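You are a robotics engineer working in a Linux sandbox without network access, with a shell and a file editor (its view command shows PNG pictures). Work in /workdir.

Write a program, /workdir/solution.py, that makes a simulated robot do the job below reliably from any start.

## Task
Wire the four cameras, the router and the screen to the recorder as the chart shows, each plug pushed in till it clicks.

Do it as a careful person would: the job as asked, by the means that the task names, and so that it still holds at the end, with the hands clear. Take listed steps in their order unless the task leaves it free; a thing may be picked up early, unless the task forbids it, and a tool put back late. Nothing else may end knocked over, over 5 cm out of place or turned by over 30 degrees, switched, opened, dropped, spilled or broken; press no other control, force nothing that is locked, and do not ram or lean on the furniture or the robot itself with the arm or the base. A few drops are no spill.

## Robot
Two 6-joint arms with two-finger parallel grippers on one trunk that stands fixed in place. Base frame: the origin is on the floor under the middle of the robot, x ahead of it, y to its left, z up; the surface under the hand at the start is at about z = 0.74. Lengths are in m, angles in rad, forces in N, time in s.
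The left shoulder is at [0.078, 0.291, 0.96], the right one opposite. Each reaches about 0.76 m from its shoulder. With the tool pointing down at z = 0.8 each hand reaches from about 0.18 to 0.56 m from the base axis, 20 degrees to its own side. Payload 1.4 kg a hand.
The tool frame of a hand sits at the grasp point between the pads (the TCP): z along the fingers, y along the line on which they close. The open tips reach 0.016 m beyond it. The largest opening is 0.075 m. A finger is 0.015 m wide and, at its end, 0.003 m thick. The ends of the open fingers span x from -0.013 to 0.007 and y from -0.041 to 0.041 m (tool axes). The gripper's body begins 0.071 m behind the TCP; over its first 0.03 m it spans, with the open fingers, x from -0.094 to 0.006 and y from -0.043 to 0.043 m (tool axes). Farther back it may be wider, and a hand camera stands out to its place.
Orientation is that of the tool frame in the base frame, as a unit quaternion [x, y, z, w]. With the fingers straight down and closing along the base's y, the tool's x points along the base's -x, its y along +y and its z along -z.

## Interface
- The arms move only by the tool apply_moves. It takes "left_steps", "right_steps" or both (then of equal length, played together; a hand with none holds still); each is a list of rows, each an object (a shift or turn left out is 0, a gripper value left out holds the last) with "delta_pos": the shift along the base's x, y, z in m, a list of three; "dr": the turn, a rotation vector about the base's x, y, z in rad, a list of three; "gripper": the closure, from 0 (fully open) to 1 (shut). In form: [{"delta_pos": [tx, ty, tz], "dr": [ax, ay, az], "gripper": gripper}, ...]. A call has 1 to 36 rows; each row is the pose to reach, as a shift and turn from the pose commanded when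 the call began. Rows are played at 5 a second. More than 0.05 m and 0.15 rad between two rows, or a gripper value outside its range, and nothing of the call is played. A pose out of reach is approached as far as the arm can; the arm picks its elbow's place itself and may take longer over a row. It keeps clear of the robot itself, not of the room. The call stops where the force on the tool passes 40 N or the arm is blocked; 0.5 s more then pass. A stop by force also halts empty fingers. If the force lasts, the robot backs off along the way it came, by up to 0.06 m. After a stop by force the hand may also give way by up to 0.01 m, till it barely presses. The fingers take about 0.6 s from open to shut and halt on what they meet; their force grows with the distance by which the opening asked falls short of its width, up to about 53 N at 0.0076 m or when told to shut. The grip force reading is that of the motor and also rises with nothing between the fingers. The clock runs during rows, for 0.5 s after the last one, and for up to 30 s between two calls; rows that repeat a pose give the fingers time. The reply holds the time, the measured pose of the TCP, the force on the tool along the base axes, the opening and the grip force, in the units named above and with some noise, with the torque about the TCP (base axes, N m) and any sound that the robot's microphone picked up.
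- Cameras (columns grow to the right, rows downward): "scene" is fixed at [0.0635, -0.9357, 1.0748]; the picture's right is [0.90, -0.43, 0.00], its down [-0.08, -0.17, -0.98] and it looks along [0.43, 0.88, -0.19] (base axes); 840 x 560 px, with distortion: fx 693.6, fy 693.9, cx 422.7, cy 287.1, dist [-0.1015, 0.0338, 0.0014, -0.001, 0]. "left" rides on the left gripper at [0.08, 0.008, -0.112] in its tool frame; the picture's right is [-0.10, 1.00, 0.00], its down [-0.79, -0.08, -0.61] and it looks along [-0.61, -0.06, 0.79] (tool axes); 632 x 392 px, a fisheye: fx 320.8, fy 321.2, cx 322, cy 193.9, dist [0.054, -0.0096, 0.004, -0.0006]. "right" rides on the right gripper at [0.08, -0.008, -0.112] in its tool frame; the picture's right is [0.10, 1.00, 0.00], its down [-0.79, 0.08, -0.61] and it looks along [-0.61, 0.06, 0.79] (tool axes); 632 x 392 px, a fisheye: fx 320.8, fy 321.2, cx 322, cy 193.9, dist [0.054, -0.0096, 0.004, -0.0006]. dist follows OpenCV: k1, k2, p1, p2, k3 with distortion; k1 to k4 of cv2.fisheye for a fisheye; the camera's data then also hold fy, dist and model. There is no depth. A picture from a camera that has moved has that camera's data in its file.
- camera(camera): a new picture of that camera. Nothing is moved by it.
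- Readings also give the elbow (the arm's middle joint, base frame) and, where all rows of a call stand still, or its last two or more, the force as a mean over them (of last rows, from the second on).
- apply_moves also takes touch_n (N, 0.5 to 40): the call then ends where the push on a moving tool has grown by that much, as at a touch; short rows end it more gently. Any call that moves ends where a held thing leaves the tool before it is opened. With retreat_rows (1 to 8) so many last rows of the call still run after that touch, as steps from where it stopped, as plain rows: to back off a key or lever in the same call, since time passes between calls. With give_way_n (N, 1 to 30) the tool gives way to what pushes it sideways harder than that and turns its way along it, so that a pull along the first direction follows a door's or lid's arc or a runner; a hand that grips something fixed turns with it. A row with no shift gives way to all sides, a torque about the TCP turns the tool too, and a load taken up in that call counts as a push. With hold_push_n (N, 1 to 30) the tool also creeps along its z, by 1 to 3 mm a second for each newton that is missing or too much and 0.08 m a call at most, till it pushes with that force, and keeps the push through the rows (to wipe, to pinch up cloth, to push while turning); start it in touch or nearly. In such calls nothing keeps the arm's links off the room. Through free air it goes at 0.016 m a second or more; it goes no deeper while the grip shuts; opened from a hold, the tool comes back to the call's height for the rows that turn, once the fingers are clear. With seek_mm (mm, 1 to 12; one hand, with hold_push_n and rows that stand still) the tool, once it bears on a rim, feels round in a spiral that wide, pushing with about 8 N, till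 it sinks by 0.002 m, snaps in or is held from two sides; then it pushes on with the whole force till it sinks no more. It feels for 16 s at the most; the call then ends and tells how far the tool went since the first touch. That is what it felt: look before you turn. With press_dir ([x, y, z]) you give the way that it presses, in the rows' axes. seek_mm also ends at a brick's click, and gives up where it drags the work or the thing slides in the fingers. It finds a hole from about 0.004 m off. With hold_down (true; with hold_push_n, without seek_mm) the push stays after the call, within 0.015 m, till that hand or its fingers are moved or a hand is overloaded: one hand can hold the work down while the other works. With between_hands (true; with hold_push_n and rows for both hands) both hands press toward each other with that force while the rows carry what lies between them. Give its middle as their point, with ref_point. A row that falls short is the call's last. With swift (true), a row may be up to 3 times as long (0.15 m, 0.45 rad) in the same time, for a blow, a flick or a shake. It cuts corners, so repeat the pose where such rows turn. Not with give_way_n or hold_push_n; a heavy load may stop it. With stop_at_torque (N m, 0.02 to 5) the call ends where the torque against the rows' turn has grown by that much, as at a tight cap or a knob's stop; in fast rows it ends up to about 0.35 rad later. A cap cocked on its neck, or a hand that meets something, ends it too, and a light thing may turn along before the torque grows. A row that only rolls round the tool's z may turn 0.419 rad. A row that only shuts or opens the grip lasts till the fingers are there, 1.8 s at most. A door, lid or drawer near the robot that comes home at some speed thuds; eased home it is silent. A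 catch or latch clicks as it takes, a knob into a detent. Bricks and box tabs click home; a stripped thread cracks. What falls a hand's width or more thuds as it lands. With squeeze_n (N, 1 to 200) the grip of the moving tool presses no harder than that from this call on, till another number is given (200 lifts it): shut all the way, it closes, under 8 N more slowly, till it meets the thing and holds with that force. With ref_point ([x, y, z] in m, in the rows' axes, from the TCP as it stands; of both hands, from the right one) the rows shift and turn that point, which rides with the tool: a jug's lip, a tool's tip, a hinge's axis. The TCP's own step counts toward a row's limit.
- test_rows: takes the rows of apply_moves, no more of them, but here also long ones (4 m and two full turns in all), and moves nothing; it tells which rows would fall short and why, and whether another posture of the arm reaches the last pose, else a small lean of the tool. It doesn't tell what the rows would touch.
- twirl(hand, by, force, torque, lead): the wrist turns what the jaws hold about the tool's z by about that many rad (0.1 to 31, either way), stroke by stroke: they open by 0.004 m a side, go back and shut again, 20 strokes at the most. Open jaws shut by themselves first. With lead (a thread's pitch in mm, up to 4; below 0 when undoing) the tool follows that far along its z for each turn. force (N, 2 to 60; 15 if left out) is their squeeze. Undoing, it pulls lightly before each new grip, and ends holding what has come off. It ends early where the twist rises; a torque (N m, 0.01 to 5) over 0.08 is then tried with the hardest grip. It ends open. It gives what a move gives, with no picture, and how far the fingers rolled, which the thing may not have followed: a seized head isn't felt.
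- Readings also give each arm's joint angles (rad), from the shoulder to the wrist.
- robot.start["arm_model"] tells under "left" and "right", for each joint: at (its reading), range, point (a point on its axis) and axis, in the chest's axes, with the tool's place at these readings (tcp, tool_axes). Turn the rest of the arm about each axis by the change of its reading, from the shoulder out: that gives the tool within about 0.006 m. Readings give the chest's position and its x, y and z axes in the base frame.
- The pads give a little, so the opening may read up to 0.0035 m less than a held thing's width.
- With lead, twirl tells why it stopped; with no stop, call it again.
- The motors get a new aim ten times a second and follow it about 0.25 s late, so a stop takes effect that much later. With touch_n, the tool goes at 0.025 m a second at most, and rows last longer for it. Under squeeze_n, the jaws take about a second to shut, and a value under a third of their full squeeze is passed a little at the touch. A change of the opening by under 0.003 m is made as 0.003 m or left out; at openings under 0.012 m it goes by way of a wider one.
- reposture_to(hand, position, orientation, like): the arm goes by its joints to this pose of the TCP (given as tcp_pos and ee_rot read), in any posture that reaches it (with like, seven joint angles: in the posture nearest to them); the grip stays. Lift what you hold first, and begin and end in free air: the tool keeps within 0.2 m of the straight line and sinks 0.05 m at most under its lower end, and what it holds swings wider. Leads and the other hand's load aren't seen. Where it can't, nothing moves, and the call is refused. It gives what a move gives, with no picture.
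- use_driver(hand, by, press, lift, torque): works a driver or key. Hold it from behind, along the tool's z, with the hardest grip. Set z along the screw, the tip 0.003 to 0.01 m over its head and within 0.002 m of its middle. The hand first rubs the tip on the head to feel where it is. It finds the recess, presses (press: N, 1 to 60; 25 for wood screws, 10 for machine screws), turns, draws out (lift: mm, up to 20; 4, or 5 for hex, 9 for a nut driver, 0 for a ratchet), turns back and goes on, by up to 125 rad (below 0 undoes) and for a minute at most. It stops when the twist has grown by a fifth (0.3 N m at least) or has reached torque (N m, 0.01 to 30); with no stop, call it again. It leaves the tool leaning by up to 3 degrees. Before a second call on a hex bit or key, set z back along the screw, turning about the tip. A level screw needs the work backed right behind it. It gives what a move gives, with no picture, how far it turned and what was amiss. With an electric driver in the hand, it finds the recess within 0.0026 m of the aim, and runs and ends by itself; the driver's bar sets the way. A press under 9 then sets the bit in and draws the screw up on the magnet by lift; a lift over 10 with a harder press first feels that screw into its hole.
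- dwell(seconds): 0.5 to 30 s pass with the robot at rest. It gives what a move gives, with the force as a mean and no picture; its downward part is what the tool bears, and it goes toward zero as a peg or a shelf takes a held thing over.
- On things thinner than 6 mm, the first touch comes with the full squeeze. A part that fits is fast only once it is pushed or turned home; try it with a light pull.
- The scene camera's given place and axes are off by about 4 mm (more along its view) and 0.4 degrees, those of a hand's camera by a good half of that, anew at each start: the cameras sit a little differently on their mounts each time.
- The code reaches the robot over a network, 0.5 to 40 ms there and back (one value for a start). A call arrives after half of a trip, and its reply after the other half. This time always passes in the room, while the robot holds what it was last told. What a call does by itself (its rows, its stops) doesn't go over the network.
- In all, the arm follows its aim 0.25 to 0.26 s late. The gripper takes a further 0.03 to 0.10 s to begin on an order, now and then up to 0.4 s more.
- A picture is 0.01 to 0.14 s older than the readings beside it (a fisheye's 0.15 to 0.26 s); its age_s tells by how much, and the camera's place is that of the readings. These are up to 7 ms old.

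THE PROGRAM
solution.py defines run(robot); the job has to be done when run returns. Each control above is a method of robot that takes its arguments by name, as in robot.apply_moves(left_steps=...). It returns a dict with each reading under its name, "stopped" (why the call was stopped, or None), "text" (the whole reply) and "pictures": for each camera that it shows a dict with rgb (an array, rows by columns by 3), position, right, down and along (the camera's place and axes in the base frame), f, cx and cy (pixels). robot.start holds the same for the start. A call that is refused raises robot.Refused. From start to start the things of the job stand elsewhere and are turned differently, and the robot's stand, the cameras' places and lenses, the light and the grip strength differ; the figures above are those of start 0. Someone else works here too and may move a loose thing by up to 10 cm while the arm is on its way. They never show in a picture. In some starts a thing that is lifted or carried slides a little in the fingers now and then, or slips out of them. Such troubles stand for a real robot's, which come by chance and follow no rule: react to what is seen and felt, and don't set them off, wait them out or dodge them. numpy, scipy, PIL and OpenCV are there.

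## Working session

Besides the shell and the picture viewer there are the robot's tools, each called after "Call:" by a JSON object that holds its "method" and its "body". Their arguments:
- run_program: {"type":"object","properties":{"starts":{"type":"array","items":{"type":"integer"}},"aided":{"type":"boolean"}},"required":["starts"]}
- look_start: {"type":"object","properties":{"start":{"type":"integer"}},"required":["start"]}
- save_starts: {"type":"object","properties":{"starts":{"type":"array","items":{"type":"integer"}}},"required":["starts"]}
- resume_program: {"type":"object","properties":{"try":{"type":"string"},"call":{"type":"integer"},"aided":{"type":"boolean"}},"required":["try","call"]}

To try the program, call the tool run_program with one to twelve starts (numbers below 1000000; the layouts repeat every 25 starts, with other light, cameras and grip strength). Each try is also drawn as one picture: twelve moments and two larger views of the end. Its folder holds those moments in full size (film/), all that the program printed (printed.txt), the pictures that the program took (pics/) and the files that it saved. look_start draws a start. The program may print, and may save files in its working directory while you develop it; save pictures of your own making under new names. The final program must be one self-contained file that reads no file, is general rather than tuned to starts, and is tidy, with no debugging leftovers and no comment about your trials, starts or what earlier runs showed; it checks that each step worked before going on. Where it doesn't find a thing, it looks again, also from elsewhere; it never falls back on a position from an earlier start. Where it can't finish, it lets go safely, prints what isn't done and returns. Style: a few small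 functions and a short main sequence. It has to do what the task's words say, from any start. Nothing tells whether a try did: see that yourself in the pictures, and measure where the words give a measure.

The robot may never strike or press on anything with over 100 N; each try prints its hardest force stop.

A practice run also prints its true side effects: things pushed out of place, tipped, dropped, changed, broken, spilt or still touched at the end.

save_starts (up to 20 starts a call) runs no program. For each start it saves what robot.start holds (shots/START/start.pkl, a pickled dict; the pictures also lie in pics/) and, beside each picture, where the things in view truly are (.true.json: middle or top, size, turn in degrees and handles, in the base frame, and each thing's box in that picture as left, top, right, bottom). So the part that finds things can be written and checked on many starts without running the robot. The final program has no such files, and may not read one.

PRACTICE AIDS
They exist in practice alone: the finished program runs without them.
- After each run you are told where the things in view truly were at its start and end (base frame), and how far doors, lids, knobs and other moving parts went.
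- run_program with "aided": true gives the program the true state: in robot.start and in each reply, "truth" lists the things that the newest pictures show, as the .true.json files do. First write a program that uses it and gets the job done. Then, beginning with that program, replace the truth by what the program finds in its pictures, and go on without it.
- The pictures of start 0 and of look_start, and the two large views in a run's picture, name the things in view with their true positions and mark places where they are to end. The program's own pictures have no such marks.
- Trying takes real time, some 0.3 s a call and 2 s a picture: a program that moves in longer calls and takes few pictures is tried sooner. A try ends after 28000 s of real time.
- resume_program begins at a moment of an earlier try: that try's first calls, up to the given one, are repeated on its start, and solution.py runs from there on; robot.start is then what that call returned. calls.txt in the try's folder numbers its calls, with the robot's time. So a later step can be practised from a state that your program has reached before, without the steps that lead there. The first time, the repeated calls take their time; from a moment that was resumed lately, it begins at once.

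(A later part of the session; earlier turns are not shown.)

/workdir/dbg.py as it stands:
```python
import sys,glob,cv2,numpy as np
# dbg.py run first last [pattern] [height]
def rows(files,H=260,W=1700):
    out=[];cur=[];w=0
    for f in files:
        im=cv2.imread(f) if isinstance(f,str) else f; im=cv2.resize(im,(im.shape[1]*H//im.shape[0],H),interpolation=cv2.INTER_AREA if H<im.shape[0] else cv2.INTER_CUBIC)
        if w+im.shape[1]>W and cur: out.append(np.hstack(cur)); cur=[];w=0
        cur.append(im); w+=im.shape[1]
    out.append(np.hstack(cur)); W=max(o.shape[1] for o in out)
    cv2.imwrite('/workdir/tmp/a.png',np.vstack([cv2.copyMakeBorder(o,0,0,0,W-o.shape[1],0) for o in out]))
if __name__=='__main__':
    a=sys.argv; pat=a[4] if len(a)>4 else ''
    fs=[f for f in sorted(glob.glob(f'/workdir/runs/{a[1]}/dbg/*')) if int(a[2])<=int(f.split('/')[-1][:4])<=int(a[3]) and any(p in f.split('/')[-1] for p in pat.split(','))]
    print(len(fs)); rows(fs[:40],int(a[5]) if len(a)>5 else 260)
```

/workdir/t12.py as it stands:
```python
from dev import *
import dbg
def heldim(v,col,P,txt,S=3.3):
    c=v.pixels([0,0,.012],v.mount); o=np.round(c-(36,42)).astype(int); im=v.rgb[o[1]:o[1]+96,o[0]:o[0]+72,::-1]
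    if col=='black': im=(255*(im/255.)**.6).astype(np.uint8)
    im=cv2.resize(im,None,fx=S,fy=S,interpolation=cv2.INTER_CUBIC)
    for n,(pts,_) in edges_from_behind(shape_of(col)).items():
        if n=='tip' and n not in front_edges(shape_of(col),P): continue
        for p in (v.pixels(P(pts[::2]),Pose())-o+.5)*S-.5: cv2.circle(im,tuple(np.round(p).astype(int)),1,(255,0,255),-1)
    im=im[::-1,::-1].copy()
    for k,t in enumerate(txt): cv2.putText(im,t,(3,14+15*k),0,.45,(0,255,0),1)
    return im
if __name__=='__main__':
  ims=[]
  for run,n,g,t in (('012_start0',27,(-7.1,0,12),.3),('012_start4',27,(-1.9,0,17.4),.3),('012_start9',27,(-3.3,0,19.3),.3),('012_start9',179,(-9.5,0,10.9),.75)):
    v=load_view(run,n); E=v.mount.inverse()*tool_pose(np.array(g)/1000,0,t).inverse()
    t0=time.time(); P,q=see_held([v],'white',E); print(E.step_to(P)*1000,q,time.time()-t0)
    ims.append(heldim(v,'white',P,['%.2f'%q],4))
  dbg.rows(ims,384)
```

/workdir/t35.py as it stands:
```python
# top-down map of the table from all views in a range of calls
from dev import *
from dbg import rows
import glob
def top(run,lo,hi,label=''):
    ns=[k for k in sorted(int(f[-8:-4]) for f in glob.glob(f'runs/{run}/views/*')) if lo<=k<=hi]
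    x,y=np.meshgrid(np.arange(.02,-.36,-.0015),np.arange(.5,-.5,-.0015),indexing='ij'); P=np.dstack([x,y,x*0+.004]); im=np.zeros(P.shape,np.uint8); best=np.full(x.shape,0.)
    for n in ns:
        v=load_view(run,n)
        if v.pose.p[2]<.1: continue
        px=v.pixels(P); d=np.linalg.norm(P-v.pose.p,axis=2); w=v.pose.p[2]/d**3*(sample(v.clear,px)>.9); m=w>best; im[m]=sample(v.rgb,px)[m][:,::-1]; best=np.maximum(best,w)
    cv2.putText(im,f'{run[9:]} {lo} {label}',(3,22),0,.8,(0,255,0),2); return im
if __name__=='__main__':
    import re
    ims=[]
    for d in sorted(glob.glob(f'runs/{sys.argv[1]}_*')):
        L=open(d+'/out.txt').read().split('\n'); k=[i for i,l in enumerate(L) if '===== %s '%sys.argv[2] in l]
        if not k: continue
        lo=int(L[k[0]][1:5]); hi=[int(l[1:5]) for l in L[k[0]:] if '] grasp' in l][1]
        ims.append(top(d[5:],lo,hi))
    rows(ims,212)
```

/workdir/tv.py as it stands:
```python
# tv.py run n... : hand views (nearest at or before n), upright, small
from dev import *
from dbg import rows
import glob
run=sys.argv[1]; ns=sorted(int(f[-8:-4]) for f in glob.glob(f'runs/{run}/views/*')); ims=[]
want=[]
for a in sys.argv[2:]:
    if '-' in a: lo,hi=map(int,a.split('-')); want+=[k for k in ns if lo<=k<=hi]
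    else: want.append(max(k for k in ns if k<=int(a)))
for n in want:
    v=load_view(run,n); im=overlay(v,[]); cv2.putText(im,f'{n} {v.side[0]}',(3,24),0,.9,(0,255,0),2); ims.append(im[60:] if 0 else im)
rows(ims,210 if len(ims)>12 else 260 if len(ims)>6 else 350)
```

```bash
cd /workdir && cat src/40_plugs.py src/65_regrip.py
```

```text
# ---------------------------------------------------------------- plugs in pictures

@dataclass(frozen=True)
class Shape:
    """A plug about the middle of its body: x toward the nose, y across its wide face."""
    half: tuple          # half length, width and height of the body
    corner: float        # radius of the body's edges
    boot: tuple          # length of the conical boot, its radius at the body and at the cord
    nose: float          # length of the metal nose
    nose_top: float      # half its height


NETWORK_PLUG = Shape((.014, .008, .0065), .002, (.012, .0051, .003), .013, .004)
SCREEN_PLUG = Shape((.014, .010, .0065), .002, (.012, .0051, .003), .010, .0023)
LYING_Z = .0065  # height of the middle of a plug that lies flat


def shape_of(colour):
    return SCREEN_PLUG if colour == "black" else NETWORK_PLUG


def outline(shape, eye):
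    """Points on a plug's outline as seen from eye, their outward normals, and which lie on the boot."""
    core = np.array(shape.half) - shape.corner
    points, normals = [], []
    for along, (i, j) in enumerate([(1, 2), (0, 2), (0, 1)]):
        for a, b in product((-1, 1), repeat=2):
            if (a * eye[i] > core[i]) != (b * eye[j] > core[j]):
                edge = np.zeros((int(core[along] / .0006) + 1, 3))
                edge[:, along], edge[:, i], edge[:, j] = np.linspace(-1, 1, len(edge)), a, b
                normal = unit(np.cross(np.eye(3)[along], edge[0] * core - eye))
                normal *= np.sign(normal @ (edge[0] * core))
                points.append(edge * core + shape.corner * normal)
                normals.append(np.tile(normal, (len(edge), 1)))
    body = sum(map(len, points))
    share = np.linspace(.1, .95, 10)[:, None]
    spine = (-shape.half[0] - share * shape.boot[0]) * (1, 0, 0)
    for side in (-1, 1):
        normal = side * unit(np.cross((1, 0, 0), eye))
        points.append(spine + (shape.boot[1] + share * (shape.boot[2] - shape.boot[1])) * normal)
        normals.append(np.tile(normal, (len(share), 1)))
    points, normals = np.vstack(points), np.vstack(normals)
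    boot = np.arange(len(points)) >= body
    beside_body = ((points - eye) @ normals[:body].T).max(axis=1) > shape.corner + .001
    shown = ~boot | beside_body
    return points[shown], normals[shown], boot[shown]


def before_stem(eye, points):
    """Which of these points are seen against the plug's own boot or nose."""
    stem = np.array([(-.0165, .0045), (-.02, .004), (-.024, .0035), (.0185, .006), (.0215, .006)])
    offsets = np.cross(unit(points - eye)[:, None], stem[:, :1] * (1, 0, 0) - eye)
    return (np.linalg.norm(offsets, axis=2) < stem[:, 1]).any(axis=1)


def wood_colour(view):
    """The colour of the bare table in this view."""
    spots = [(x, y, 0) for x in np.arange(-.3, -.02, .01) for y in np.arange(-.45, .45, .01)]
    pixels = view.pixels(spots)
    colours = sample(view.smooth, pixels)[sample(view.clear, pixels) > .5]
    return np.median(colours, axis=0) if len(colours) > 20 else np.array([190., 160, 120])


def paleness(r, g, b):
    """How far each pixel is on the way from the yellowish wood around it (0) to grey (1)."""
    pale = (b - g) / .3
    wood = ((abs(pale) < .45) & (abs(r - g) < .15) & (g > -.8)).astype(np.float32)
    around = [cv2.blur(cv2.blur(layer, (41, 41)), (41, 41)) for layer in (pale * wood, wood)]
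    return pale - around[0] / (around[1] + .02)


def likeness(view, colour):
    """For each pixel, from 0 to 1, how much it looks like a lead of this colour."""
    if colour not in view.likenesses:
        wood = np.log(wood_colour(view) + 10).astype(np.float32)
        r, g, b = np.moveaxis(view.shades - wood, 2, 0)
        tint = wood[0] - wood[2]
        margins = {"blue": lambda: [(b - r - tint - .35) / .3, (b - g - .6 * tint - .1) / .2],
                   "green": lambda: [(g - r - .4 * tint - .2) / .25, (g - b + .6 * tint - .2) / .2],
                   "red": lambda: [(r - g - .5) / .3],
                   "yellow": lambda: [(g - b - .38) / .3, 1.8 - abs(r - g - .05) / .2, (g + 1) / .3],
                   "white": lambda: [(paleness(r, g, b) - .28) / .25, (b + .4) / .2, (r + .7) / .2, (.3 - r + g) / .1],
                   "black": lambda: [(-r - .9) / .4, (-g - .8) / .4, (-b - .55) / .4, 2 - abs(r - g + .3 * tint) / .2]}
        view.likenesses[colour] = np.clip(.5 + np.min(margins[colour](), axis=0), 0, 1).astype(np.float32)
    return view.likenesses[colour]


def lead_mask(view, colour):
    """1 where a pixel belongs to a long stretch of this colour, rather than to a glint or a speck of shadow."""
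    if colour not in view.leads:
        mask = (likeness(view, colour) * view.clear > .4).astype(np.uint8)
        if colour in ("white", "black"):  # the blurred rim of a blue or green lead looks grey
            mask &= cv2.dilate(likeness(view, "blue") + likeness(view, "green"), np.ones((5, 5))) < .7
        mask = cv2.morphologyEx(mask, cv2.MORPH_OPEN, np.ones((2, 2)))
        _, labels, boxes, _ = cv2.connectedComponentsWithStats(mask)
        view.leads[colour] = (mask * (np.hypot(*boxes[:, 2:4].T) > 35)[labels]).astype(np.float32)
    return view.leads[colour]


def covered(views, colours, points, unseen=.5):
    """For each point, whether a lead of these colours lies there in the newest view that shows it."""
    result = np.full(np.shape(points)[:-1], unseen)
    for view in views:
        pixels = view.pixels(points)
        shown = (sample(view.clear, pixels) > .5) & (np.linalg.norm(points - view.pose.p, axis=-1) < .45)
        result = np.where(shown, np.max([sample(lead_mask(view, colour), pixels) for colour in colours], axis=0), result)
    return result


def find_edges(view, colour, pose, reach):
    """For points on the plug's expected outline, the nearby edges in the picture."""
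    points, normals, _ = outline(shape_of(colour), pose.inverse()(view.pose.p))
    at = view.pixels(pose(points))
    out = unit(view.pixels(pose(points + 1e-4 * normals)) - at)
    offsets = np.arange(-reach - 2, reach + 2.1, .5)
    line = at[:, None] + offsets[:, None] * out[:, None]
    colours, like = sample(view.smooth, line), sample(likeness(view, colour), line)
    contrast = np.linalg.norm(colours[:, 6:-2] - colours[:, 2:-6], axis=2)
    drop = np.clip(like[:, :-8] - like[:, 8:], 0, 1)
    rows = np.arange(len(points))
    best = np.clip((contrast * np.minimum(drop, .4)).argmax(axis=1), 1, contrast.shape[1] - 2)
    before, peak, after = (contrast[rows, best + k] for k in (-1, 0, 1))
    found = at + (offsets[best + 4] + .5 * np.clip(peak_offset(before, peak, after), -1, 1))[:, None] * out
    shown = sample(view.clear, at) > .5
    good = shown & (drop[rows, best] > .25) & (peak > 8) & (peak >= np.maximum(before, after))
    return points[good], found[good], out[good], shown.sum()


def fit_plug(views, colour, about, spread, reaches):
    """Fit the plug's outline to the views, near the pose about with this spread in its own axes.

    Returns its pose and the share of the outline that was found.
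    """
    step, prior = np.zeros(6), np.diag(np.array(spread) ** -2.)
    for reach in reaches:
        edges = [(view, *find_edges(view, colour, about.nudged(step), reach)) for view in views]

        def misfit(s):
            trial = about.nudged(s)
            return np.concatenate([((view.pixels(trial(points)) - found) * out).sum(axis=1)
                                   for view, points, found, out, _ in edges])

        if len(misfit(step)) < 8:
            return about, 0.
        step, _ = robust_fit(lambda s: misfit(s) / (.2 + .15 * reach), step, prior, 4)
    return about.nudged(step), (abs(misfit(step)) < 1).sum() / sum(edge[-1] for edge in edges)


def nose_contrast(view, shape, pose, shifts):
    """From 0 to 1, how much the metal nose, whatever it mirrors, stands out from what is beside it."""
    spine = np.array([(shape.half[0] + share * shape.nose, 0, .002) for share in (.55, .7, .85)])
    aside = .0105 * unit(np.cross((1, 0, 0), pose.inverse()(view.pose.p)))
    metal, *beside = (sample(view.shades, view.pixels(pose(spine + k * aside)) + shifts[:, None]) for k in (0, -1, 1))
    step = np.linalg.norm(beside - metal, axis=3).min(axis=0)
    return (step ** 2 / (step ** 2 + .02)).mean(axis=1)


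def outline_contrast(view, colour, pose, shifts):
    """How well the colour fills the plug's outline, and no more, for each shift of it in the picture."""
    shape, eye = shape_of(colour), pose.inverse()(view.pose.p)
    points, normals, boot = outline(shape, eye)
    cord = [(-shape.half[0] - back, 0, 0) for back in (.004, .009, .014, .017, .02, .023)]
    ahead = [(shape.half[0] + front, 0, 0) for front in (.018, .021, .024)]
    inner, outer, behind, before = (sample(likeness(view, colour), view.pixels(pose(p)) + shifts[:, None])
                                    for p in (points - .0015 * normals, points + .002 * normals, cord, ahead))
    fill = inner - np.where(before_stem(eye, points + .002 * normals) & ~boot, .15, .9) * outer
    return .55 * fill[:, ~boot].mean(axis=1) + .18 * fill[:, boot].sum(axis=1) / max(boot.sum(), 1) \
        + .17 * behind.mean(axis=1) - .12 * before.mean(axis=1) + .12 * nose_contrast(view, shape, pose, shifts)


@dataclass
class Sighting:
    pose: Pose
    quality: float
    view: View

    @property
    def lying(self):
        return level(self.pose.p, self.pose.heading)


def best_fills(view, colour, spot, yaws, steps):
    """For a plug that lies near this spot, and for each yaw: how well it can fit, and where."""
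    scale = np.linalg.norm(spot - view.pose.p) / view.focal[0]
    shifts = np.array(list(product(steps / scale, repeat=2)))
    scores = np.array([outline_contrast(view, colour, level(spot, yaw), shifts) for yaw in yaws])
    return scores.max(axis=1), view.at_height(view.pixels(spot) + shifts[scores.argmax(axis=1)], LYING_Z)


def sight(view, colour, spot, yaw):
    """Fit a plug that lies about so."""
    yaws = yaw + np.linspace(-.16, .16, 5)
    scores, places = best_fills(view, colour, spot, yaws, np.linspace(-.004, .004, 9))
    guess = level(places[scores.argmax()], yaws[scores.argmax()])
    pose, found = fit_plug([view], colour, guess, (.005, .005, .0003, .05, .02, .2), (3, 2))
    return Sighting(pose, (found + outline_contrast(view, colour, pose, np.zeros((1, 2)))[0]) / 2, view)


def spot_plugs(view, colour, near=None):
    """Loose plugs of this colour that the view shows on the table, the clearest first."""
    mask = (likeness(view, colour) * view.clear > .5).astype(np.uint8)
    thickness = cv2.distanceTransform(np.pad(cv2.medianBlur(mask, 3), 1), cv2.DIST_L2, 5)[1:-1, 1:-1]
    rows, columns = np.nonzero((thickness > 2.9) & (thickness >= cv2.dilate(thickness, np.ones((7, 7)))))
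    spots = view.at_height(np.c_[columns, rows], LYING_Z)
    scale = np.linalg.norm(spots - view.pose.p, axis=1) / view.focal[0]
    radius = thickness[rows, columns] * scale
    on_table = (spots[:, 0] < -.005) & (spots[:, 0] > -.4) & (abs(spots[:, 1]) < .5)
    likely = on_table & (radius > .0042) & (radius < .015) & (scale < .0015)
    if near is not None:
        likely &= np.linalg.norm(spots - near, axis=1) < .035
    yaws = np.linspace(-np.pi, np.pi, 24, endpoint=False)
    tried, sightings = [], []
    for spot in spots[likely][np.argsort(-radius[likely])]:
        if len(tried) > 11 or any(np.linalg.norm(spot - other) < .012 for other in tried):
            continue
        tried.append(spot)
        scores, places = best_fills(view, colour, spot, yaws, np.linspace(-.009, .009, 11))
        for i in (scores.argmax(), max((scores.argmax() + np.arange(11, 14)) % 24, key=lambda i: scores[i])):
            if scores[i] > max(.45, scores.max() - .15):
                sightings.append(sight(view, colour, places[i], yaws[i]))
    return distinct([s for s in sightings if s.quality > .55 and s.pose.p[0] + .02 * abs(s.pose.R[0, 0]) < -.003])


def distinct(sightings):
    kept = []
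    for sighting in sorted(sightings, key=lambda s: -s.quality):
        if all(np.linalg.norm(sighting.pose.p - other.pose.p) > .014 for other in kept):
            kept.append(sighting)
    return kept


def cord_places(views, colour, plug):
    """Places along a lying plug's cord, in the plug's frame, each with its distance along the cord."""
    at, heading, bends = -.026, 0., np.linspace(-.5, .5, 21)
    for length in np.arange(.038, .24, .012):
        rays = at - np.outer(np.exp(1j * (heading + bends)), np.linspace(.003, .024, 8))
        like = covered(views, [colour], plug(flat(rays, -.003)), 0.).mean(axis=1)
        if like.max() < .3:
            return
        heading += np.average(bends, weights=np.exp(15 * like - 3 * abs(bends)))
        at -= .012 * np.exp(1j * heading)
        yield level(flat(at, -.003), heading), length



# ---------------------------------------------------------------- taking a plug anew, with the other hand's help

LOOSE = .036  # an opening in which a plug can be turned


def end_on(helper, roll, back=0.):
    """The helper's tool in the frame of a plug whose nose it holds; without roll it holds the narrow sides."""
    return Pose(R=turn([roll * helper.sign, 0, 0])) * tool_pose((.032 + back, 0, 0), np.pi, np.pi / 2)


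def meeting_place(cell, held, helper):
    """A pose for the plug, near where it lay, in which both hands reach it with room to spare; or None."""
    arm = held.arm
    across = turn([0, 0, helper.sign * np.pi / 2]) @ turn([0, -.4, 0])
    plugs = [arm.model.bench().inverse() * Pose((x, arm.sign * y, .87), across)
             for x in (.31, .35, .39) for y in (-.1, -.05, 0, .05, .1, .15)]
    grips = [(arm, held.grip), (arm, grip_on())]
    grips += [(helper, end_on(helper, roll, back)) for roll in (0, np.pi / 2) for back in (0, .06)]
    for plug in sorted(plugs, key=lambda plug: abs(plug.spot - held.taken_from.spot)):
        if all(cell.clearance(plug * grip, LOOSE) > .02 and hand.leeway(plug * grip) > .2 for hand, grip in grips):
            return plug
    return None


def hold_nose(helper, plug, roll):
    """Let the helper take the nose of a plug in this pose; tell whether it has it."""
    far, near, round_tip, goal = (plug * end_on(helper, roll, back) for back in (.06, .03, .005, 0))
    if not helper.travel(far, near, opening=LOOSE):
        return False
    helper.look()
    helper.creep(round_tip, near.p - round_tip.p)
    helper.set_fingers(.02)
    helper.move(goal, free=False)
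    helper.set_fingers(0)
    return helper.opening > .002


def grip_anew(held, plug):
    """Shut the fingers on a plug that the helper holds in about this pose."""
    arm = held.arm
    view = arm.look()
    camera = arm.model.camera()
    seen, plainness = see_held([view], held.job.colour, camera.inverse() * plug, .008)
    goal = Pose(camera(seen.p) if plainness > .3 else plug.p, plug.R) * grip_on()
    arm.creep(goal, -.008 * goal.R[:, 2])
    arm.set_fingers(0)
    held.grasp = Grasp(arm, LOOSE)
    held.sits_at(grip_on().inverse())


def regrip(cell, held):
    """Have the other hand hold the plug and roll it flat, to take it better; tell whether that was done."""
    arm, helper = held.arm, cell.arms[held.arm.sign > 0]
    place = nose_is_free(held.grip) and meeting_place(cell, held, helper)
    if not (place and carry(cell, held, place * held.grip)):
        return False
    held.check()
    arm.look()
    plug = arm.tool * held.grip.inverse()
    try:
        if not hold_nose(helper, plug, np.pi / 2 if held.lies_flat() or held.on_edge() else np.pi / 4):
            return False
        arm.set_fingers(LOOSE)
        arm.move(plug * grip_on())
        likely = 0 if helper.opening > 2 * held.shape.nose_top + .001 else np.pi / 2
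        for roll in (likely, np.pi / 2 - likely, likely, np.pi / 4):
            arm.set_fingers(LOOSE)
            helper.move(plug * end_on(helper, roll))
            grip_anew(held, plug)
            if held.lies_flat():
                return True
        held.check()
        return False
    finally:
        helper.set_fingers(.026)
        helper.move(helper.tool * Pose((0, 0, -.06)))
        helper.park()
```

```bash
cd /workdir && cat seg.sh sm.sh; ls runs/030_start110; ./seg.sh 030_start110 362 445 | cut -c1-220; tail -30 runs/030_start110/out.txt | cut -c1-250
```

```text
#!/bin/sh
# seg.sh run first last [exclude]: raw log lines between call numbers
awk -v a=$2 -v b=$3 '/^\[/{n=substr($0,2,4)+0} n>=a && n<=b' runs/$1/out.txt | grep -v -E "trace error${4:+|$4}" | sed 's/  */ /g' | cut -c1-150
#!/bin/sh
# sm.sh run : one line per connect
awk '/=====/{if(l)print l; l=$0; sub(/\{\}.*/,"",l); sub(/=====/,"",l); g=""} /grasp/{g=$0; sub(/.*grasp /,"",g); sub(/ leeway.*/,"",g); gsub(/ +/," ",g); sub(/ l-?[0-9].*/,"",g); gsub(/\. /," ",g); gsub(/\.\]/,"]",g); sub(/ at /,"",g)} /\] shut/{l=l" |"g; g=""} /PLUGGED/{l=l" OK"} /REPRESSED/{l=l" re OK"} /REGRIP True/{l=l" R"} /REGRIP False/{l=l" r-"} /SHELTERED/{l=l" S"} /FAILED/{l=l" F"} /\] laid/{l=l" L"} /lead to/{s=$0; sub(/.*: /,"",s); if(g){l=l" |"g; g=""}; n=split(s,w," "); l=l" !"w[n-1]"_"w[n]} END{print l}' runs/$1/out.txt
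calls.pkl
calls.txt
dbg
film
film.png
out.txt
pics
printed.txt
solution.py
state_134.pkl
state_173.pkl
state_20.pkl
state_218.pkl
state_283.pkl
state_324.pkl
state_361.pkl
state_439.pkl
state_552.pkl
state_56.pkl
state_600.pkl
state_94.pkl
views
[ 362 538.0] PLUGGED 3
[ 362 538.0] ===== 8 ('red', '4') {} resume at 361
[ 365 545.1] spot red marks 7 ['[-157.5 153.6 6.4] -88 q0.65', '[-122.1 155.3 6.2] -78 q0.61']
[ 367 547.6] spot red marks 10 ['[-122.4 156. 6.2] -76 q0.88', '[-157.7 153.5 6.5] -88 q0.58']
[ 369 549.9] spot red marks 5 ['[-157.7 153.6 6.4] -87 q0.66', '[-122.6 155.2 6.4] -77 q0.58']
[ 371 552.3] spot red marks 10 ['[-122.5 156.3 6.2] -77 q0.81', '[-157.7 154.4 6.4] -87 q0.61']
[ 371 552.3] grasp l at [-122. 156.] -76 q0.88 D 4 t0.68 l0 w0 o34 leeway 0.71 room 0.045 hazard 2.8
[ 373 557.2] spot red marks 2 ['[-122.6 154.8 6.2] -77 q0.59']
[ 373 557.2] grasp l at [-123. 155.] -77 q0.59 D 4 t0.68 l0 w0 o24 leeway 0.72 room 0.045 hazard 12.3
[ 375 560.4] setback the plug is not where it was seen
red lead to 4: the plug is not where it was seen
[ 377 564.5] spot red marks 8 ['[-157.4 153.6 6.5] -87 q0.66', '[-122.1 155. 6.1] -77 q0.64']
[ 379 566.9] spot red marks 10 ['[-122.2 156.3 6.1] -76 q0.87', '[-157.4 153.6 6.5] -88 q0.60']
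[ 381 569.2] spot red marks 5 ['[-157.1 153.9 6.3] -86 q0.71', '[-122.4 155.5 6.3] -78 q0.56']
[ 381 569.2] grasp l at [-122. 156.] -76 q0.87 D 4 t0.68 l0 w0 o24 leeway 0.71 room 0.045 hazard 7.6
[ 383 573.6] spot red marks 2 ['[-122.7 154.9 6.2] -77 q0.58']
[ 383 573.6] grasp l at [-123. 155.] -77 q0.58 IND -50 t0.25 l0 w0 o22 leeway 0.89 room 0.045 hazard 12.4
[ 387 581.2] shut 0.0 43.3 pad [-50.1 0.8 5.4] tilt 0.25 tipz 6.0
[ 387 581.2] setback the fingers did not close on the lead alone
red lead to 4: the fingers did not close on the lead alone
[ 389 584.2] let go 0.0 [-133.1 205.6 59.4]
[ 391 588.0] spot red marks 7 ['[-157.2 153.6 6.4] -87 q0.67']
[ 393 590.4] spot red marks 11 ['[-122.3 155.4 6.1] -78 q0.80', '[-157.4 153.8 6.5] -87 q0.59']
[ 395 592.8] spot red marks 6 ['[-157.4 153.7 6.4] -88 q0.64']
[ 397 595.1] spot red marks 10 ['[-122.5 154.9 6.2] -79 q0.80', '[-157.3 153.4 6.4] -87 q0.59']
[ 399 598.2] spot red marks 10 ['[-157.5 153.6 6.5] -88 q0.63']
[ 401 600.2] spot red marks 10 ['[-157.5 153.5 6.4] -88 q0.67']
[ 401 600.2] grasp l at [-122. 155.] -78 q0.80 D -4 t0.68 l0 w0 o28 leeway 0.71 room 0.045 hazard 10.3
[ 403 605.9] spot red marks 2 ['[-122.8 154.3 6.4] -79 q0.57']
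[ 403 605.9] grasp l at [-123. 154.] -79 q0.57 D 4 t0.68 l0 w0 o24 leeway 0.74 room 0.044 hazard 12.5
[ 405 608.9] refined [-122.7 154.3 6.5] ypr[-79.4 0.5 -0.8] 0.58 marks 4
[ 408 614.1] shut 0.0154 55.9 pad [ 7.9 -0. 3.8] tilt 0.68 tipz 3.7
[ 414 621.0] measure 0.73 [ 0.9 -0.4 3.2] [ 0.1 -6. -0.7] pad [ 7. 0.5 -0.1] tilt 0.57
[ 423 634.5] felt -0.0
[ 425 637.2] slip [-0. 0. -0.] marks 8 nose [ -2.4 -68.8 45.1]
[ 426 640.3] enter True (0, 0.001) [ 2.4 -1.2 3.4] [-7.9, 6.2, 1.3]
[ 427 640.3] slip [-0. 0. -0.] marks 8 nose [ 3.5 -69.5 47.8]
[ 428 641.8] push 6 nose [ 8.2 -66.9 46.2] ang [ 0.2 -0.5 0.1] [2.1, -8.8, -0.1]
[ 429 641.8] slip [-0.3 0. -0.5] marks 8 nose [ 6.9 -69.4 45.9]
[ 430 643.3] push 10 nose [ 6.3 -69.7 45.6] ang [ 0.4 0.1 -0.3] [-11.2, -0.9, -0.5]
[ 431 643.3] slip [ 0.1 -0. 0.3] marks 8 nose [ 8.1 -69.4 45.1]
[ 432 644.8] push 13 nose [ 8.2 -68.4 44.7] ang [ 0.5 0.2 -0.3] [-13.6, 0.1, -1.0]
[ 433 644.8] slip [-0. -0. -0.] marks 8 nose [ 9. -69.4 45.1]
[ 434 646.4] push 16 nose [ 11. -68.3 45.8] ang [-0.1 -0.2 0. ] [-5.8, -14.3, -0.5]
[ 435 646.4] slip [-0. -0. -0.] marks 8 nose [ 10.8 -69.3 45. ]
 [#436 t=649.1] {'heard': 'snap'}
[ 436 649.1] push 16 nose [ 12.2 -66.5 44.6] ang [ 0.8 -0.4 0.4] [-25.9, 11.7, 0.1]
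[ 437 650.7] push 0 nose [ 12.9 -69.9 43.9] ang [-0.6 0.3 -0.1] [5.5, -9.5, 0.1]
[ 437 650.7] press True [12.9 -1. -1.1]
[ 439 653.7] let go 14.9 [-14.5 -69. 90.7]
[ 440 653.7] PLUGGED 4
[ 440 653.7] ===== 9 ('red', 'JETTY') {} resume at 439
[ 442 657.3] spot red marks 7 ['[-216.2 64.6 6.4] -107 q0.93']
[ 442 657.3] grasp l at [-216. 65.] -107 q0.93 IND 0 t0.25 l0 w0 o24 leeway 0.38 room 0.114 hazard 2.9
[ 444 663.4] spot red marks 2 ['[-216.8 64.5 6.2] -107 q0.90']
[ 444 663.4] grasp l at [-217. 64.] -107 q0.90 IND 0 t0.25 l0 w0 o34 leeway 0.37 room 0.114 hazard 0.0
[ 630  942.8] enter True (0, 0.001) [ 3.  -1.2  1.4] [-6.5, 2.0, 1.9]
[ 631  942.8]    slip [-0.  0. -0.] marks 4 nose [ 3.5 68.3 45.9]
[ 632  944.3]    push 6 nose [ 4.8 70.8 45.5] ang [ 0.3 -0.   0.3] [-5.9, 1.2, -1.8]
[ 633  944.3]    slip [-0.  0. -0.] marks 5 nose [ 3.8 68.4 45.3]
[ 634  945.7]    push 10 nose [ 5.5 67.9 46.1] ang [ 0.  -0.4 -0.2] [-10.3, 0.9, -1.4]
[ 635  945.7]    slip [-0.  0. -0.] marks 4 nose [ 5.7 69.3 45.4]
[ 636  947.2]    push 13 nose [ 6.9 70.1 45.4] ang [ 0.5 -0.  -0.2] [-13.3, -0.2, 2.4]
[ 637  947.2]    slip [-0.  0. -0.] marks 4 nose [ 7.  69.2 45.1]
[ 638  948.7]    push 16 nose [ 8.2 70.2 45.3] ang [ 0.3 -0.2  0. ] [-16.5, 1.3, 1.2]
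[ 639  948.7]    slip [-0.  0. -0.] marks 4 nose [ 8.1 69.5 45.1]
   [#640 t=951.4] {'heard': 'snap'}
[ 640  951.4]    push 16 nose [11.9 70.1 44.6] ang [ 0.5 -1.1  0.3] [-20.0, 3.7, -0.2]
[ 641  952.9]    push 0 nose [13.7 67.9 43.6] ang [-0.4  0.5  0.1] [-0.8, -0.2, -1.5]
[ 641  952.9] press True [13.7 -1.1 -1.4]
[ 643  956.2] let go 14.9 [-23.   67.   89.2]
[ 644  956.2] PLUGGED 1
[ 661  979.8] seat white [-14.  201.9  45. ] 0.00 4
[ 661  979.8] seat white [-14.3 115.   45.1] 0.88 4
[ 661  979.8] seat black [ -14.  -207.7   45. ] 0.00 4
[ 661  979.8] seat black [ -16.  -114.2   44.4] 0.04 4
[ 661  979.8] seat yellow [-14.1  22.9  45. ] 0.77 4
[ 661  979.8] seat yellow [-14.2 364.   45. ] 0.88 3
[ 661  979.8] seat green [ -13.6 -383.7   45. ] 0.94 2
[ 661  979.8] seat green [-13.8 -23.1  45. ] 0.67 3
[ 661  979.8] seat red [-15.5 -68.4  45.4] 0.89 3
[ 661  979.8] seat red [ -13.5 -309.1   44.9] 0.91 3
[ 661  979.8] seat blue [-14.1 289.6  44.7] 0.94 3
[ 661  979.8] seat blue [-14.6  68.8  44.8] 0.81 3
[ 661  979.8] doubtful set() open set()
[ 662  983.0] END real 2430 cpu 93 missing set()
```

```bash
cd /workdir && cat hooks.py tracer.py stub.py
```

```text
@after(core.Arm,'look')
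def _(v,arm):
    LAST[0]=v; os.makedirs('views',exist_ok=True)
    pickle.dump(dict(side=arm.side,pose=(v.pose.p,v.pose.R),mount=(v.mount.p,v.mount.R),opening=v.opening,marks=v.marks,focal=v.focal,centre=v.centre,lens=v.lens,png=cv2.imencode('.png',v.rgb)[1]),open(f'views/{R[0].n+R[0].n0:04d}.pkl','wb'))
@after(core,'find_devices')
def _(r,cell,arm): log('devices',arm.side,r,arm.model.state[:9]*1000)
@after(core,'spot_plugs')
def _(r,v,col,near=None):
    log('spot',col,'marks',len(v.marks),[f'{s.pose.p*1000} {np.degrees(s.pose.heading):.0f} q{s.quality:.2f}' for s in r]); snap('spot_'+col,v,[(col,s.pose,'%.2f'%s.quality) for s in r])
@after(core,'best_grasp')
def _(g,cell,job,s): log('grasp',g.arm.side[0],f'at {(s.pose.p[:2]*1000).round()} {np.degrees(s.pose.heading):.0f} q{s.quality:.2f}','D' if g.direct else 'IND','%.0f'%(g.place.p[0]*1000),'t%.2f'%np.arcsin(g.grip.R[0,2]),'rev'*int(g.grip.R[1,1]<0),f'l{g.lean} w{g.twist} o{g.opening*1000:.0f}','leeway %.2f room %.3f hazard %.1f'%(g.arm.leeway(g.tool(s.lying)),cell.clearance(g.tool(s.lying),g.opening),hazard(cell,job,s.lying,2*job.shape.half[1],2*job.shape.half[1]+.012)))
FIT=[None]
@after(core,'fit_plug')
def _(r,views,col,*a,**k):
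    FIT[0]=r
    if r[0].p[2]>.03: log('seat',col,r[0].p*1000,'%.2f'%r[1],len(views))
    elif len(views)>1: log('refined',show(r[0]),'%.2f'%r[1],'marks',len(views[-1].marks)); snap('hover_'+col,views[-1],[(col,r[0],'%.2f'%r[1])],(r[0].p,(200,130)),2)
from t12 import heldim
def gs(g): return f"pad {g(PAD)*1000} tilt {np.arcsin(g.R[0,2]):.2f}"
@after(core.Held,'__init__')
def _(r,h,*a): log('shut',h.arm.opening,h.arm.squeeze,gs(h.grip),'tipz %.1f'%(1000*h.arm.tool(hand_points(.016))[:,2].min()))
def hsnap(tag,v,col,P,t):
    cv2.imwrite(f'dbg/{R[0].n+R[0].n0:04d}_{tag}_{col}.jpg',heldim(v,col,P,[f'{R[0].n+R[0].n0} {tag}',t]),[1,92])
@after(core,'see_held')
def _(r,vs,col,E,*a):
    d=E.step_to(r[0]); log('measure %.2f'%r[1],d[:3]*1000,np.degrees(d[3:]),gs((vs[0].mount*r[0]).inverse())); hsnap('held',vs[-1],col,r[0],'%.2f'%r[1])
@after(core.Held,'slip')
def _(r,h,v):
    log('   slip',r@h.in_camera.R*1000,'marks',len(v.marks),'nose',h.arm.tool(h.nose)*1000); hsnap('slip',v,h.job.colour,h.in_camera.shifted(*r),'')
@after(core.Arm,'push')
def _(r,arm,poses,point,f0,f1): log('   push',f1,'nose',arm.tool(point)*1000,'ang',np.degrees(turn_vector(arm.tool.R@poses[-1].R.T)),arm.reply[arm.side+'_ft_force'])
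@after(core.Arm,'read')
def _(r,arm,reply): arm.reply=reply
@after(core,'enter')
def _(r,h,o): log('enter',r,o,h.nose_error*1000,h.arm.reply[h.arm.side+'_ft_force'])
@after(core,'press_home')
def _(r,cell,h): log('press',r,h.nose_error*1000)
@after(core,'plug_in')
def _(r,cell,h): log('PLUGGED' if r else 'FAILED',h.job.socket)
@after(core,'press_again')
def _(r,cell,job): log('REPRESSED',job.socket,job.socket in cell.filled)
@after(core,'lay_down')
def _(r,cell,h,*a): log('laid',show(h.arm.tool*h.grip.inverse()))
@after(core.Arm,'move')
def _(r,arm,*p,**k):
    if not r: log('move failed',arm.side,show(p[-1]))
@after(core.Arm,'follow')
def _(r,arm,angles,*p,**k):
    e=arm.model.q-angles[-1]
    if abs(e).max()>.045: log('   off',(e*1000).round(),arm.reply[arm.side+'_ft_force'],'tcp',arm.tool.p*1000)
@after(core.Held,'move_on')
def _(r,h,l): log('felt %.1f'%(l*1000))
@after(core,'draw_out')
def _(r,h): log('drawn',r,h.nose_error*1000)
@after(core,'check_seats')
def _(r,cell,jobs): log('doubtful',cell.begun,'open',set(SOCKET_Y)-cell.filled-cell.begun)
@after(core,'carry')
def _(r,cell,h,*p):
    if not r: log('carry failed',h.arm.side,show(p[-1]))
@after(core,'way_down')
def _(r,cell,h): log('way down',r[-1].p*1000,'%.0f'%np.degrees(tool_yaw(r[-1])),'room %.0f'%(1000*elbow_room(cell,h.job,np.array(r[-1].spot))))
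@after(core.Cell,'travel')
def _(r,cell,arm,*p,**k):
    if not r: log('travel failed',arm.side,show(p[-1]))

@after(core,'meeting_place')
def _(r,cell,h,H): log('meet',r and show(r),'width %.1f'%(h.arm.opening*1000),gs(h.grip))
@after(core,'hold_nose')
def _(r,H,P,roll):
    log('nose',r,'%.1f'%(H.opening*1000),(P.inverse()*H.tool).p*1000)
    if os.path.exists('/workdir/tmp/more'): snap('xnose',H.picture(),[],(H.tool(PAD),(160,130)),2)
@after(core,'grip_anew')
def _(r,h,P): log('anew %.1f'%(h.arm.opening*1000),(P.inverse()*h.arm.tool)(PAD)*1000)
@after(core,'regrip')
def _(r,cell,h): log('REGRIP',r)
@after(core,'best_swing')
def _(r,cell,j,g): log('swing',j.colour,r and [show(p) for p in r])
@after(core,'let_go')
def _(r,arm): log('let go %.1f'%(arm.opening*1000-12),arm.tool.p*1000)
@after(core,'cord_end')
def _(r,cell,j): log('cord end',j.colour,r.pose.p*1000,'%.0f'%np.degrees(r.pose.heading))
@after(core,'dress')
def _(r,cell,c): log('DRESSED',c)
@after(core.Setback,'__init__')
def _(r,s,t): log('setback',t)

"""Development tracing: wraps functions of core, logs, saves overlays and resume states."""
import sys,os,pickle,time,functools,json
from dev import *
import core
LIMIT=float(open('/workdir/tmp/limit').read()); R=[None]; LAST=[None]; CELL=[None]
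def log(*a): print(f'[{R[0].n+R[0].n0:4d} {R[0].t:6.1f}]',*a)
def snap(tag,view,items,box=None,scale=1):
    os.makedirs('dbg',exist_ok=True); im=overlay(view,items,scale,box); cv2.putText(im,f'{R[0].n+R[0].n0} {tag}',(3,14),0,.5,(0,255,0),1)
    cv2.imwrite(f'dbg/{R[0].n+R[0].n0:04d}_{tag}.jpg',im,[1,92])
def after(owner,name):
    def deco(g):
        f=getattr(owner,name,None)
        if f is None: return
        @functools.wraps(f)
        def w(*a,**k):
            r=f(*a,**k)
            try: g(r,*a,**k)
            except Exception as e: print('trace error',name,repr(e))
            return r
        setattr(owner,name,w)
    return deco
exec(open('/workdir/hooks.py').read())
def save(cell,i):
    cell.views=[]
    for a in cell.arms: a.robot=None; a.reply={k:v for k,v in a.reply.items() if k!='pictures'}
    pickle.dump((cell,i),open(f'state_{R[0].moved+R[0].n0}.pkl','wb'))
    for a in cell.arms: a.robot=R[0]
def main(robot,body=None):
    sys.stdout=open('out.txt','w',buffering=1); robot=R[0]=Logged(robot); robot.n0=0; t0=time.time()
    f=core.connect; g=core.check_seats; count=[0]; skip=set()
    core.PATIENCE=LIMIT
    def connect(cell,job):
        if robot.t>LIMIT or job.socket in cell.filled: return True
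        CELL[0]=cell; save(cell,count[0]); log('=====',count[0],(job.colour,job.socket),{},'resume at',robot.moved+robot.n0); count[0]+=1; return f(cell,job)
    core.connect=connect
    core.check_seats=lambda cell,jobs: robot.t>LIMIT or g(cell,jobs)
    if not {'left','right'}<=set(robot.start.get('pictures',{})):
        p=open('/workdir/tmp/resume').read().split(); cell,i=pickle.load(open(p[0],'rb')); robot.n0=int(p[0].split('_')[-1][:-4]); count[0]=i
        skip|=cell.filled
        for a in cell.arms: a.robot=robot; a.read(robot.start)
        (body or core.wire)(cell)
    else: core.run(robot)
    log('END real %.0f cpu %.0f'%(time.time()-t0,time.process_time()),'missing',set(SOCKET_Y)-CELL[0].filled if CELL[0] else '?')
import sys; sys.path.insert(0,'/workdir')
import tracer
def run(robot): tracer.main(robot)
```

```bash
cd /workdir && python3 tv.py 030_start110 645-661 && grep -c pop runs/030_start110/out.txt; ls runs/030_start110/film
```

```text
0
00_0s.png
01_37s.png
02_83s.png
03_122s.png
04_176s.png
05_249s.png
06_313s.png
07_439s.png
08_609s.png
09_750s.png
10_879s.png
11_983s.png
```

View /workdir/tmp/a.png

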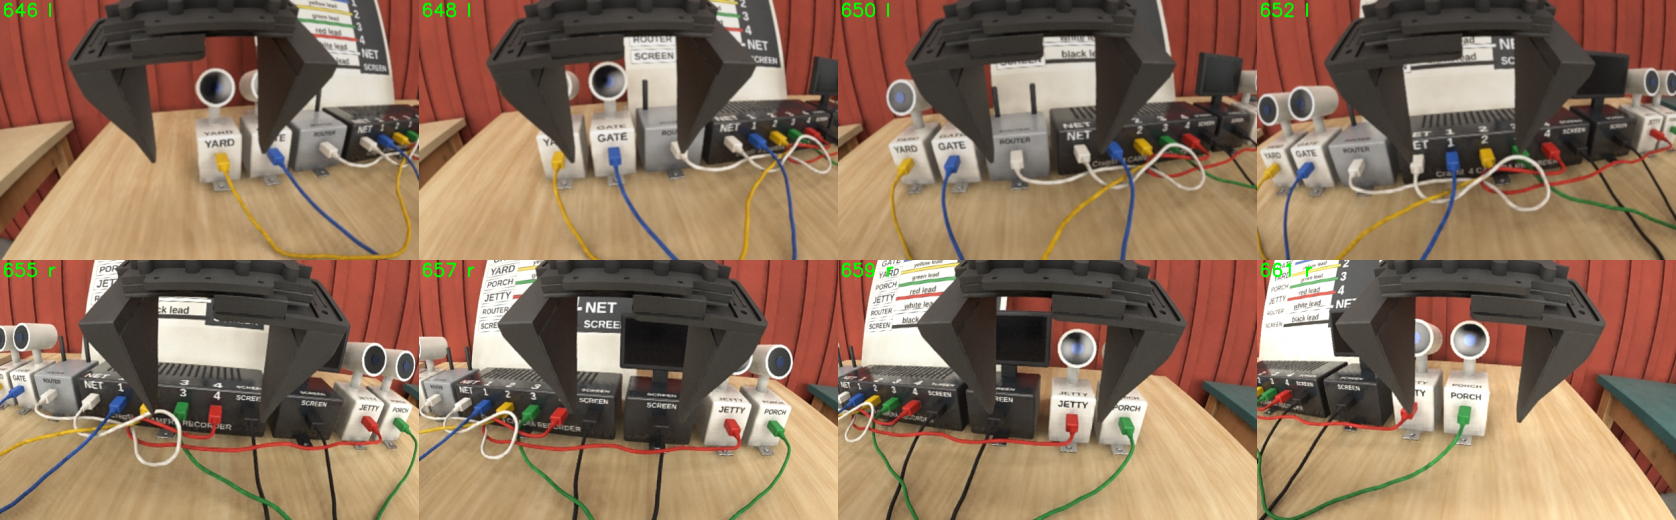

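```bash
cd /workdir && ./seg.sh 030_start124 640 770 "spot.*\[\]" | cut -c1-200; cat t37.py; cat tv.py
```

```text
[ 640 959.9] PLUGGED GATE
[ 640 959.9] ===== 11 ('blue', '1') {} resume at 639
[ 650 973.5] travel failed left [-145.6 -60. 140. ] ypr[180. 11.6 180. ]
[ 652 976.4] spot blue marks 7 ['[-285.8 38.7 6.5] -99 q0.83']
[ 652 976.4] setback no hand can get at the plug
blue lead to 1: no hand can get at the plug
[ 662 996.5] travel failed left [-145.6 -60. 140. ] ypr[180. 11.6 180. ]
[ 664 999.5] spot blue marks 8 ['[-285.4 39.2 6.4] -99 q0.85']
[ 664 999.5] setback no hand can get at the plug
blue lead to 1: no hand can get at the plug
[ 674 1019.9] travel failed left [-145.6 -60. 140. ] ypr[-177.4 11.6 -180. ]
[ 676 1022.8] spot blue marks 6 ['[-285.7 38.7 6.5] -99 q0.85']
[ 676 1022.8] setback no hand can get at the plug
blue lead to 1: no hand can get at the plug
[ 686 1043.0] travel failed left [-145.5 -60. 140. ] ypr[178.5 11.6 180. ]
[ 688 1045.9] spot blue marks 8 ['[-286.4 37.8 6.5] -98 q0.84']
[ 688 1045.9] setback no hand can get at the plug
blue lead to 1: no hand can get at the plug
[ 696 1064.2] spot blue marks 2 ['[-286.1 37.5 6.5] -100 q0.83']
[ 696 1064.2] setback no hand can get at the plug
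blue lead to 1: no hand can get at the plug
[ 706 1080.4] travel failed left [-145.3 -60. 140. ] ypr[174.7 11.5 180. ]
[ 708 1083.3] spot blue marks 4 ['[-285.6 38.3 6.4] -98 q0.82']
[ 708 1083.3] setback no hand can get at the plug
blue lead to 1: no hand can get at the plug
[ 718 1108.2] travel failed left [-145.3 -60. 140. ] ypr[-173.9 11.5 -180. ]
[ 720 1111.1] travel failed left [-145.4 -60. 140. ] ypr[172.2 -4.5 180. ]
[ 730 1126.9] travel failed left [-145.3 -60. 140. ] ypr[157.5 -11.5 180. ]
[ 741 1140.5] cord end blue [-277.6 327.3 6.5] 166
[ 741 1140.5] grasp r at [-278. 327.] 166 q0.00 IND -110 t0.25 l-0.25 w0 o22 leeway 0.19 room 0.034 hazard 1.2
[ 741 1140.5] travel failed right [-172. 297.9 90. ] ypr[ -7.5 14.3 180. ]
[ 744 1151.5] grasp r at [-278. 327.] 166 q0.00 IND -109 t0.25 l-0.25 w0 o22 leeway 0.20 room 0.034 hazard 0.7
[ 748 1159.4] shut 0.0 40.9 pad [-109.8 3.4 3. ] tilt 0.25 tipz 1.9
[ 748 1159.4] setback the fingers did not close on the lead alone
blue lead to 1: the fingers did not close on the lead alone
[ 750 1162.5] let go 0.0 [-165.5 300.8 55.6]
[ 769 1194.1] seat white [-14. 201.9 45. ] 0.00 4
[ 769 1194.1] seat white [-14.4 114.7 44.9] 0.60 4
[ 769 1194.1] seat black [ -13.2 -207.5 44.6] 0.49 4
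[ 769 1194.1] seat black [ -14.6 -115.4 44.4] 0.42 4
[ 769 1194.1] seat yellow [-14.2 22.7 45.1] 0.86 4
[ 769 1194.1] seat yellow [-13.9 364.1 44.7] 0.88 3
[ 769 1194.1] seat green [ -13.2 -384.1 44.6] 0.94 2
[ 769 1194.1] seat green [-13.8 -23.2 45. ] 0.74 3
[ 769 1194.1] seat red [-14.2 -69.4 45.3] 0.91 3
[ 769 1194.1] seat red [ -13.5 -308.6 44.7] 0.64 3
[ 769 1194.1] seat blue [-13.2 289.8 44.7] 0.93 3
[ 769 1194.1] doubtful set() open {'1'}
[ 769 1194.1] ===== 12 ('blue', '1') {} resume at 768
# t37.py run a b: top-down maps from the survey views of jobs a..b (newest not preferred)
from t35 import *
import re
ims=[]
for d in sorted(glob.glob(f'runs/{sys.argv[1]}_*')):
    L=open(d+'/out.txt').read().split('\n'); k=[i for i,l in enumerate(L) if '=====' in l]
    j=int(sys.argv[2])
    if j>=len(k): continue
    lo=int(L[k[j]][1:5]); hi=[int(l[1:5]) for l in L[k[j]:] if '] grasp' in l][1]
    if j==0: lo=0
    ims.append(top(d[5:],lo,hi))
rows(ims,212)
# tv.py run n... : hand views (nearest at or before n), upright, small
from dev import *
from dbg import rows
import glob
run=sys.argv[1]; ns=sorted(int(f[-8:-4]) for f in glob.glob(f'runs/{run}/views/*')); ims=[]
want=[]
for a in sys.argv[2:]:
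    if '-' in a: lo,hi=map(int,a.split('-')); want+=[k for k in ns if lo<=k<=hi]
    else: want.append(max(k for k in ns if k<=int(a)))
for n in want:
    v=load_view(run,n); im=overlay(v,[]); cv2.putText(im,f'{n} {v.side[0]}',(3,24),0,.9,(0,255,0),2); ims.append(im[60:] if 0 else im)
rows(ims,210 if len(ims)>12 else 260 if len(ims)>6 else 350)
```

```bash
cd /workdir && python3 tv.py 030_start124 640-652 20-30 600
```

```text
(no output)
```

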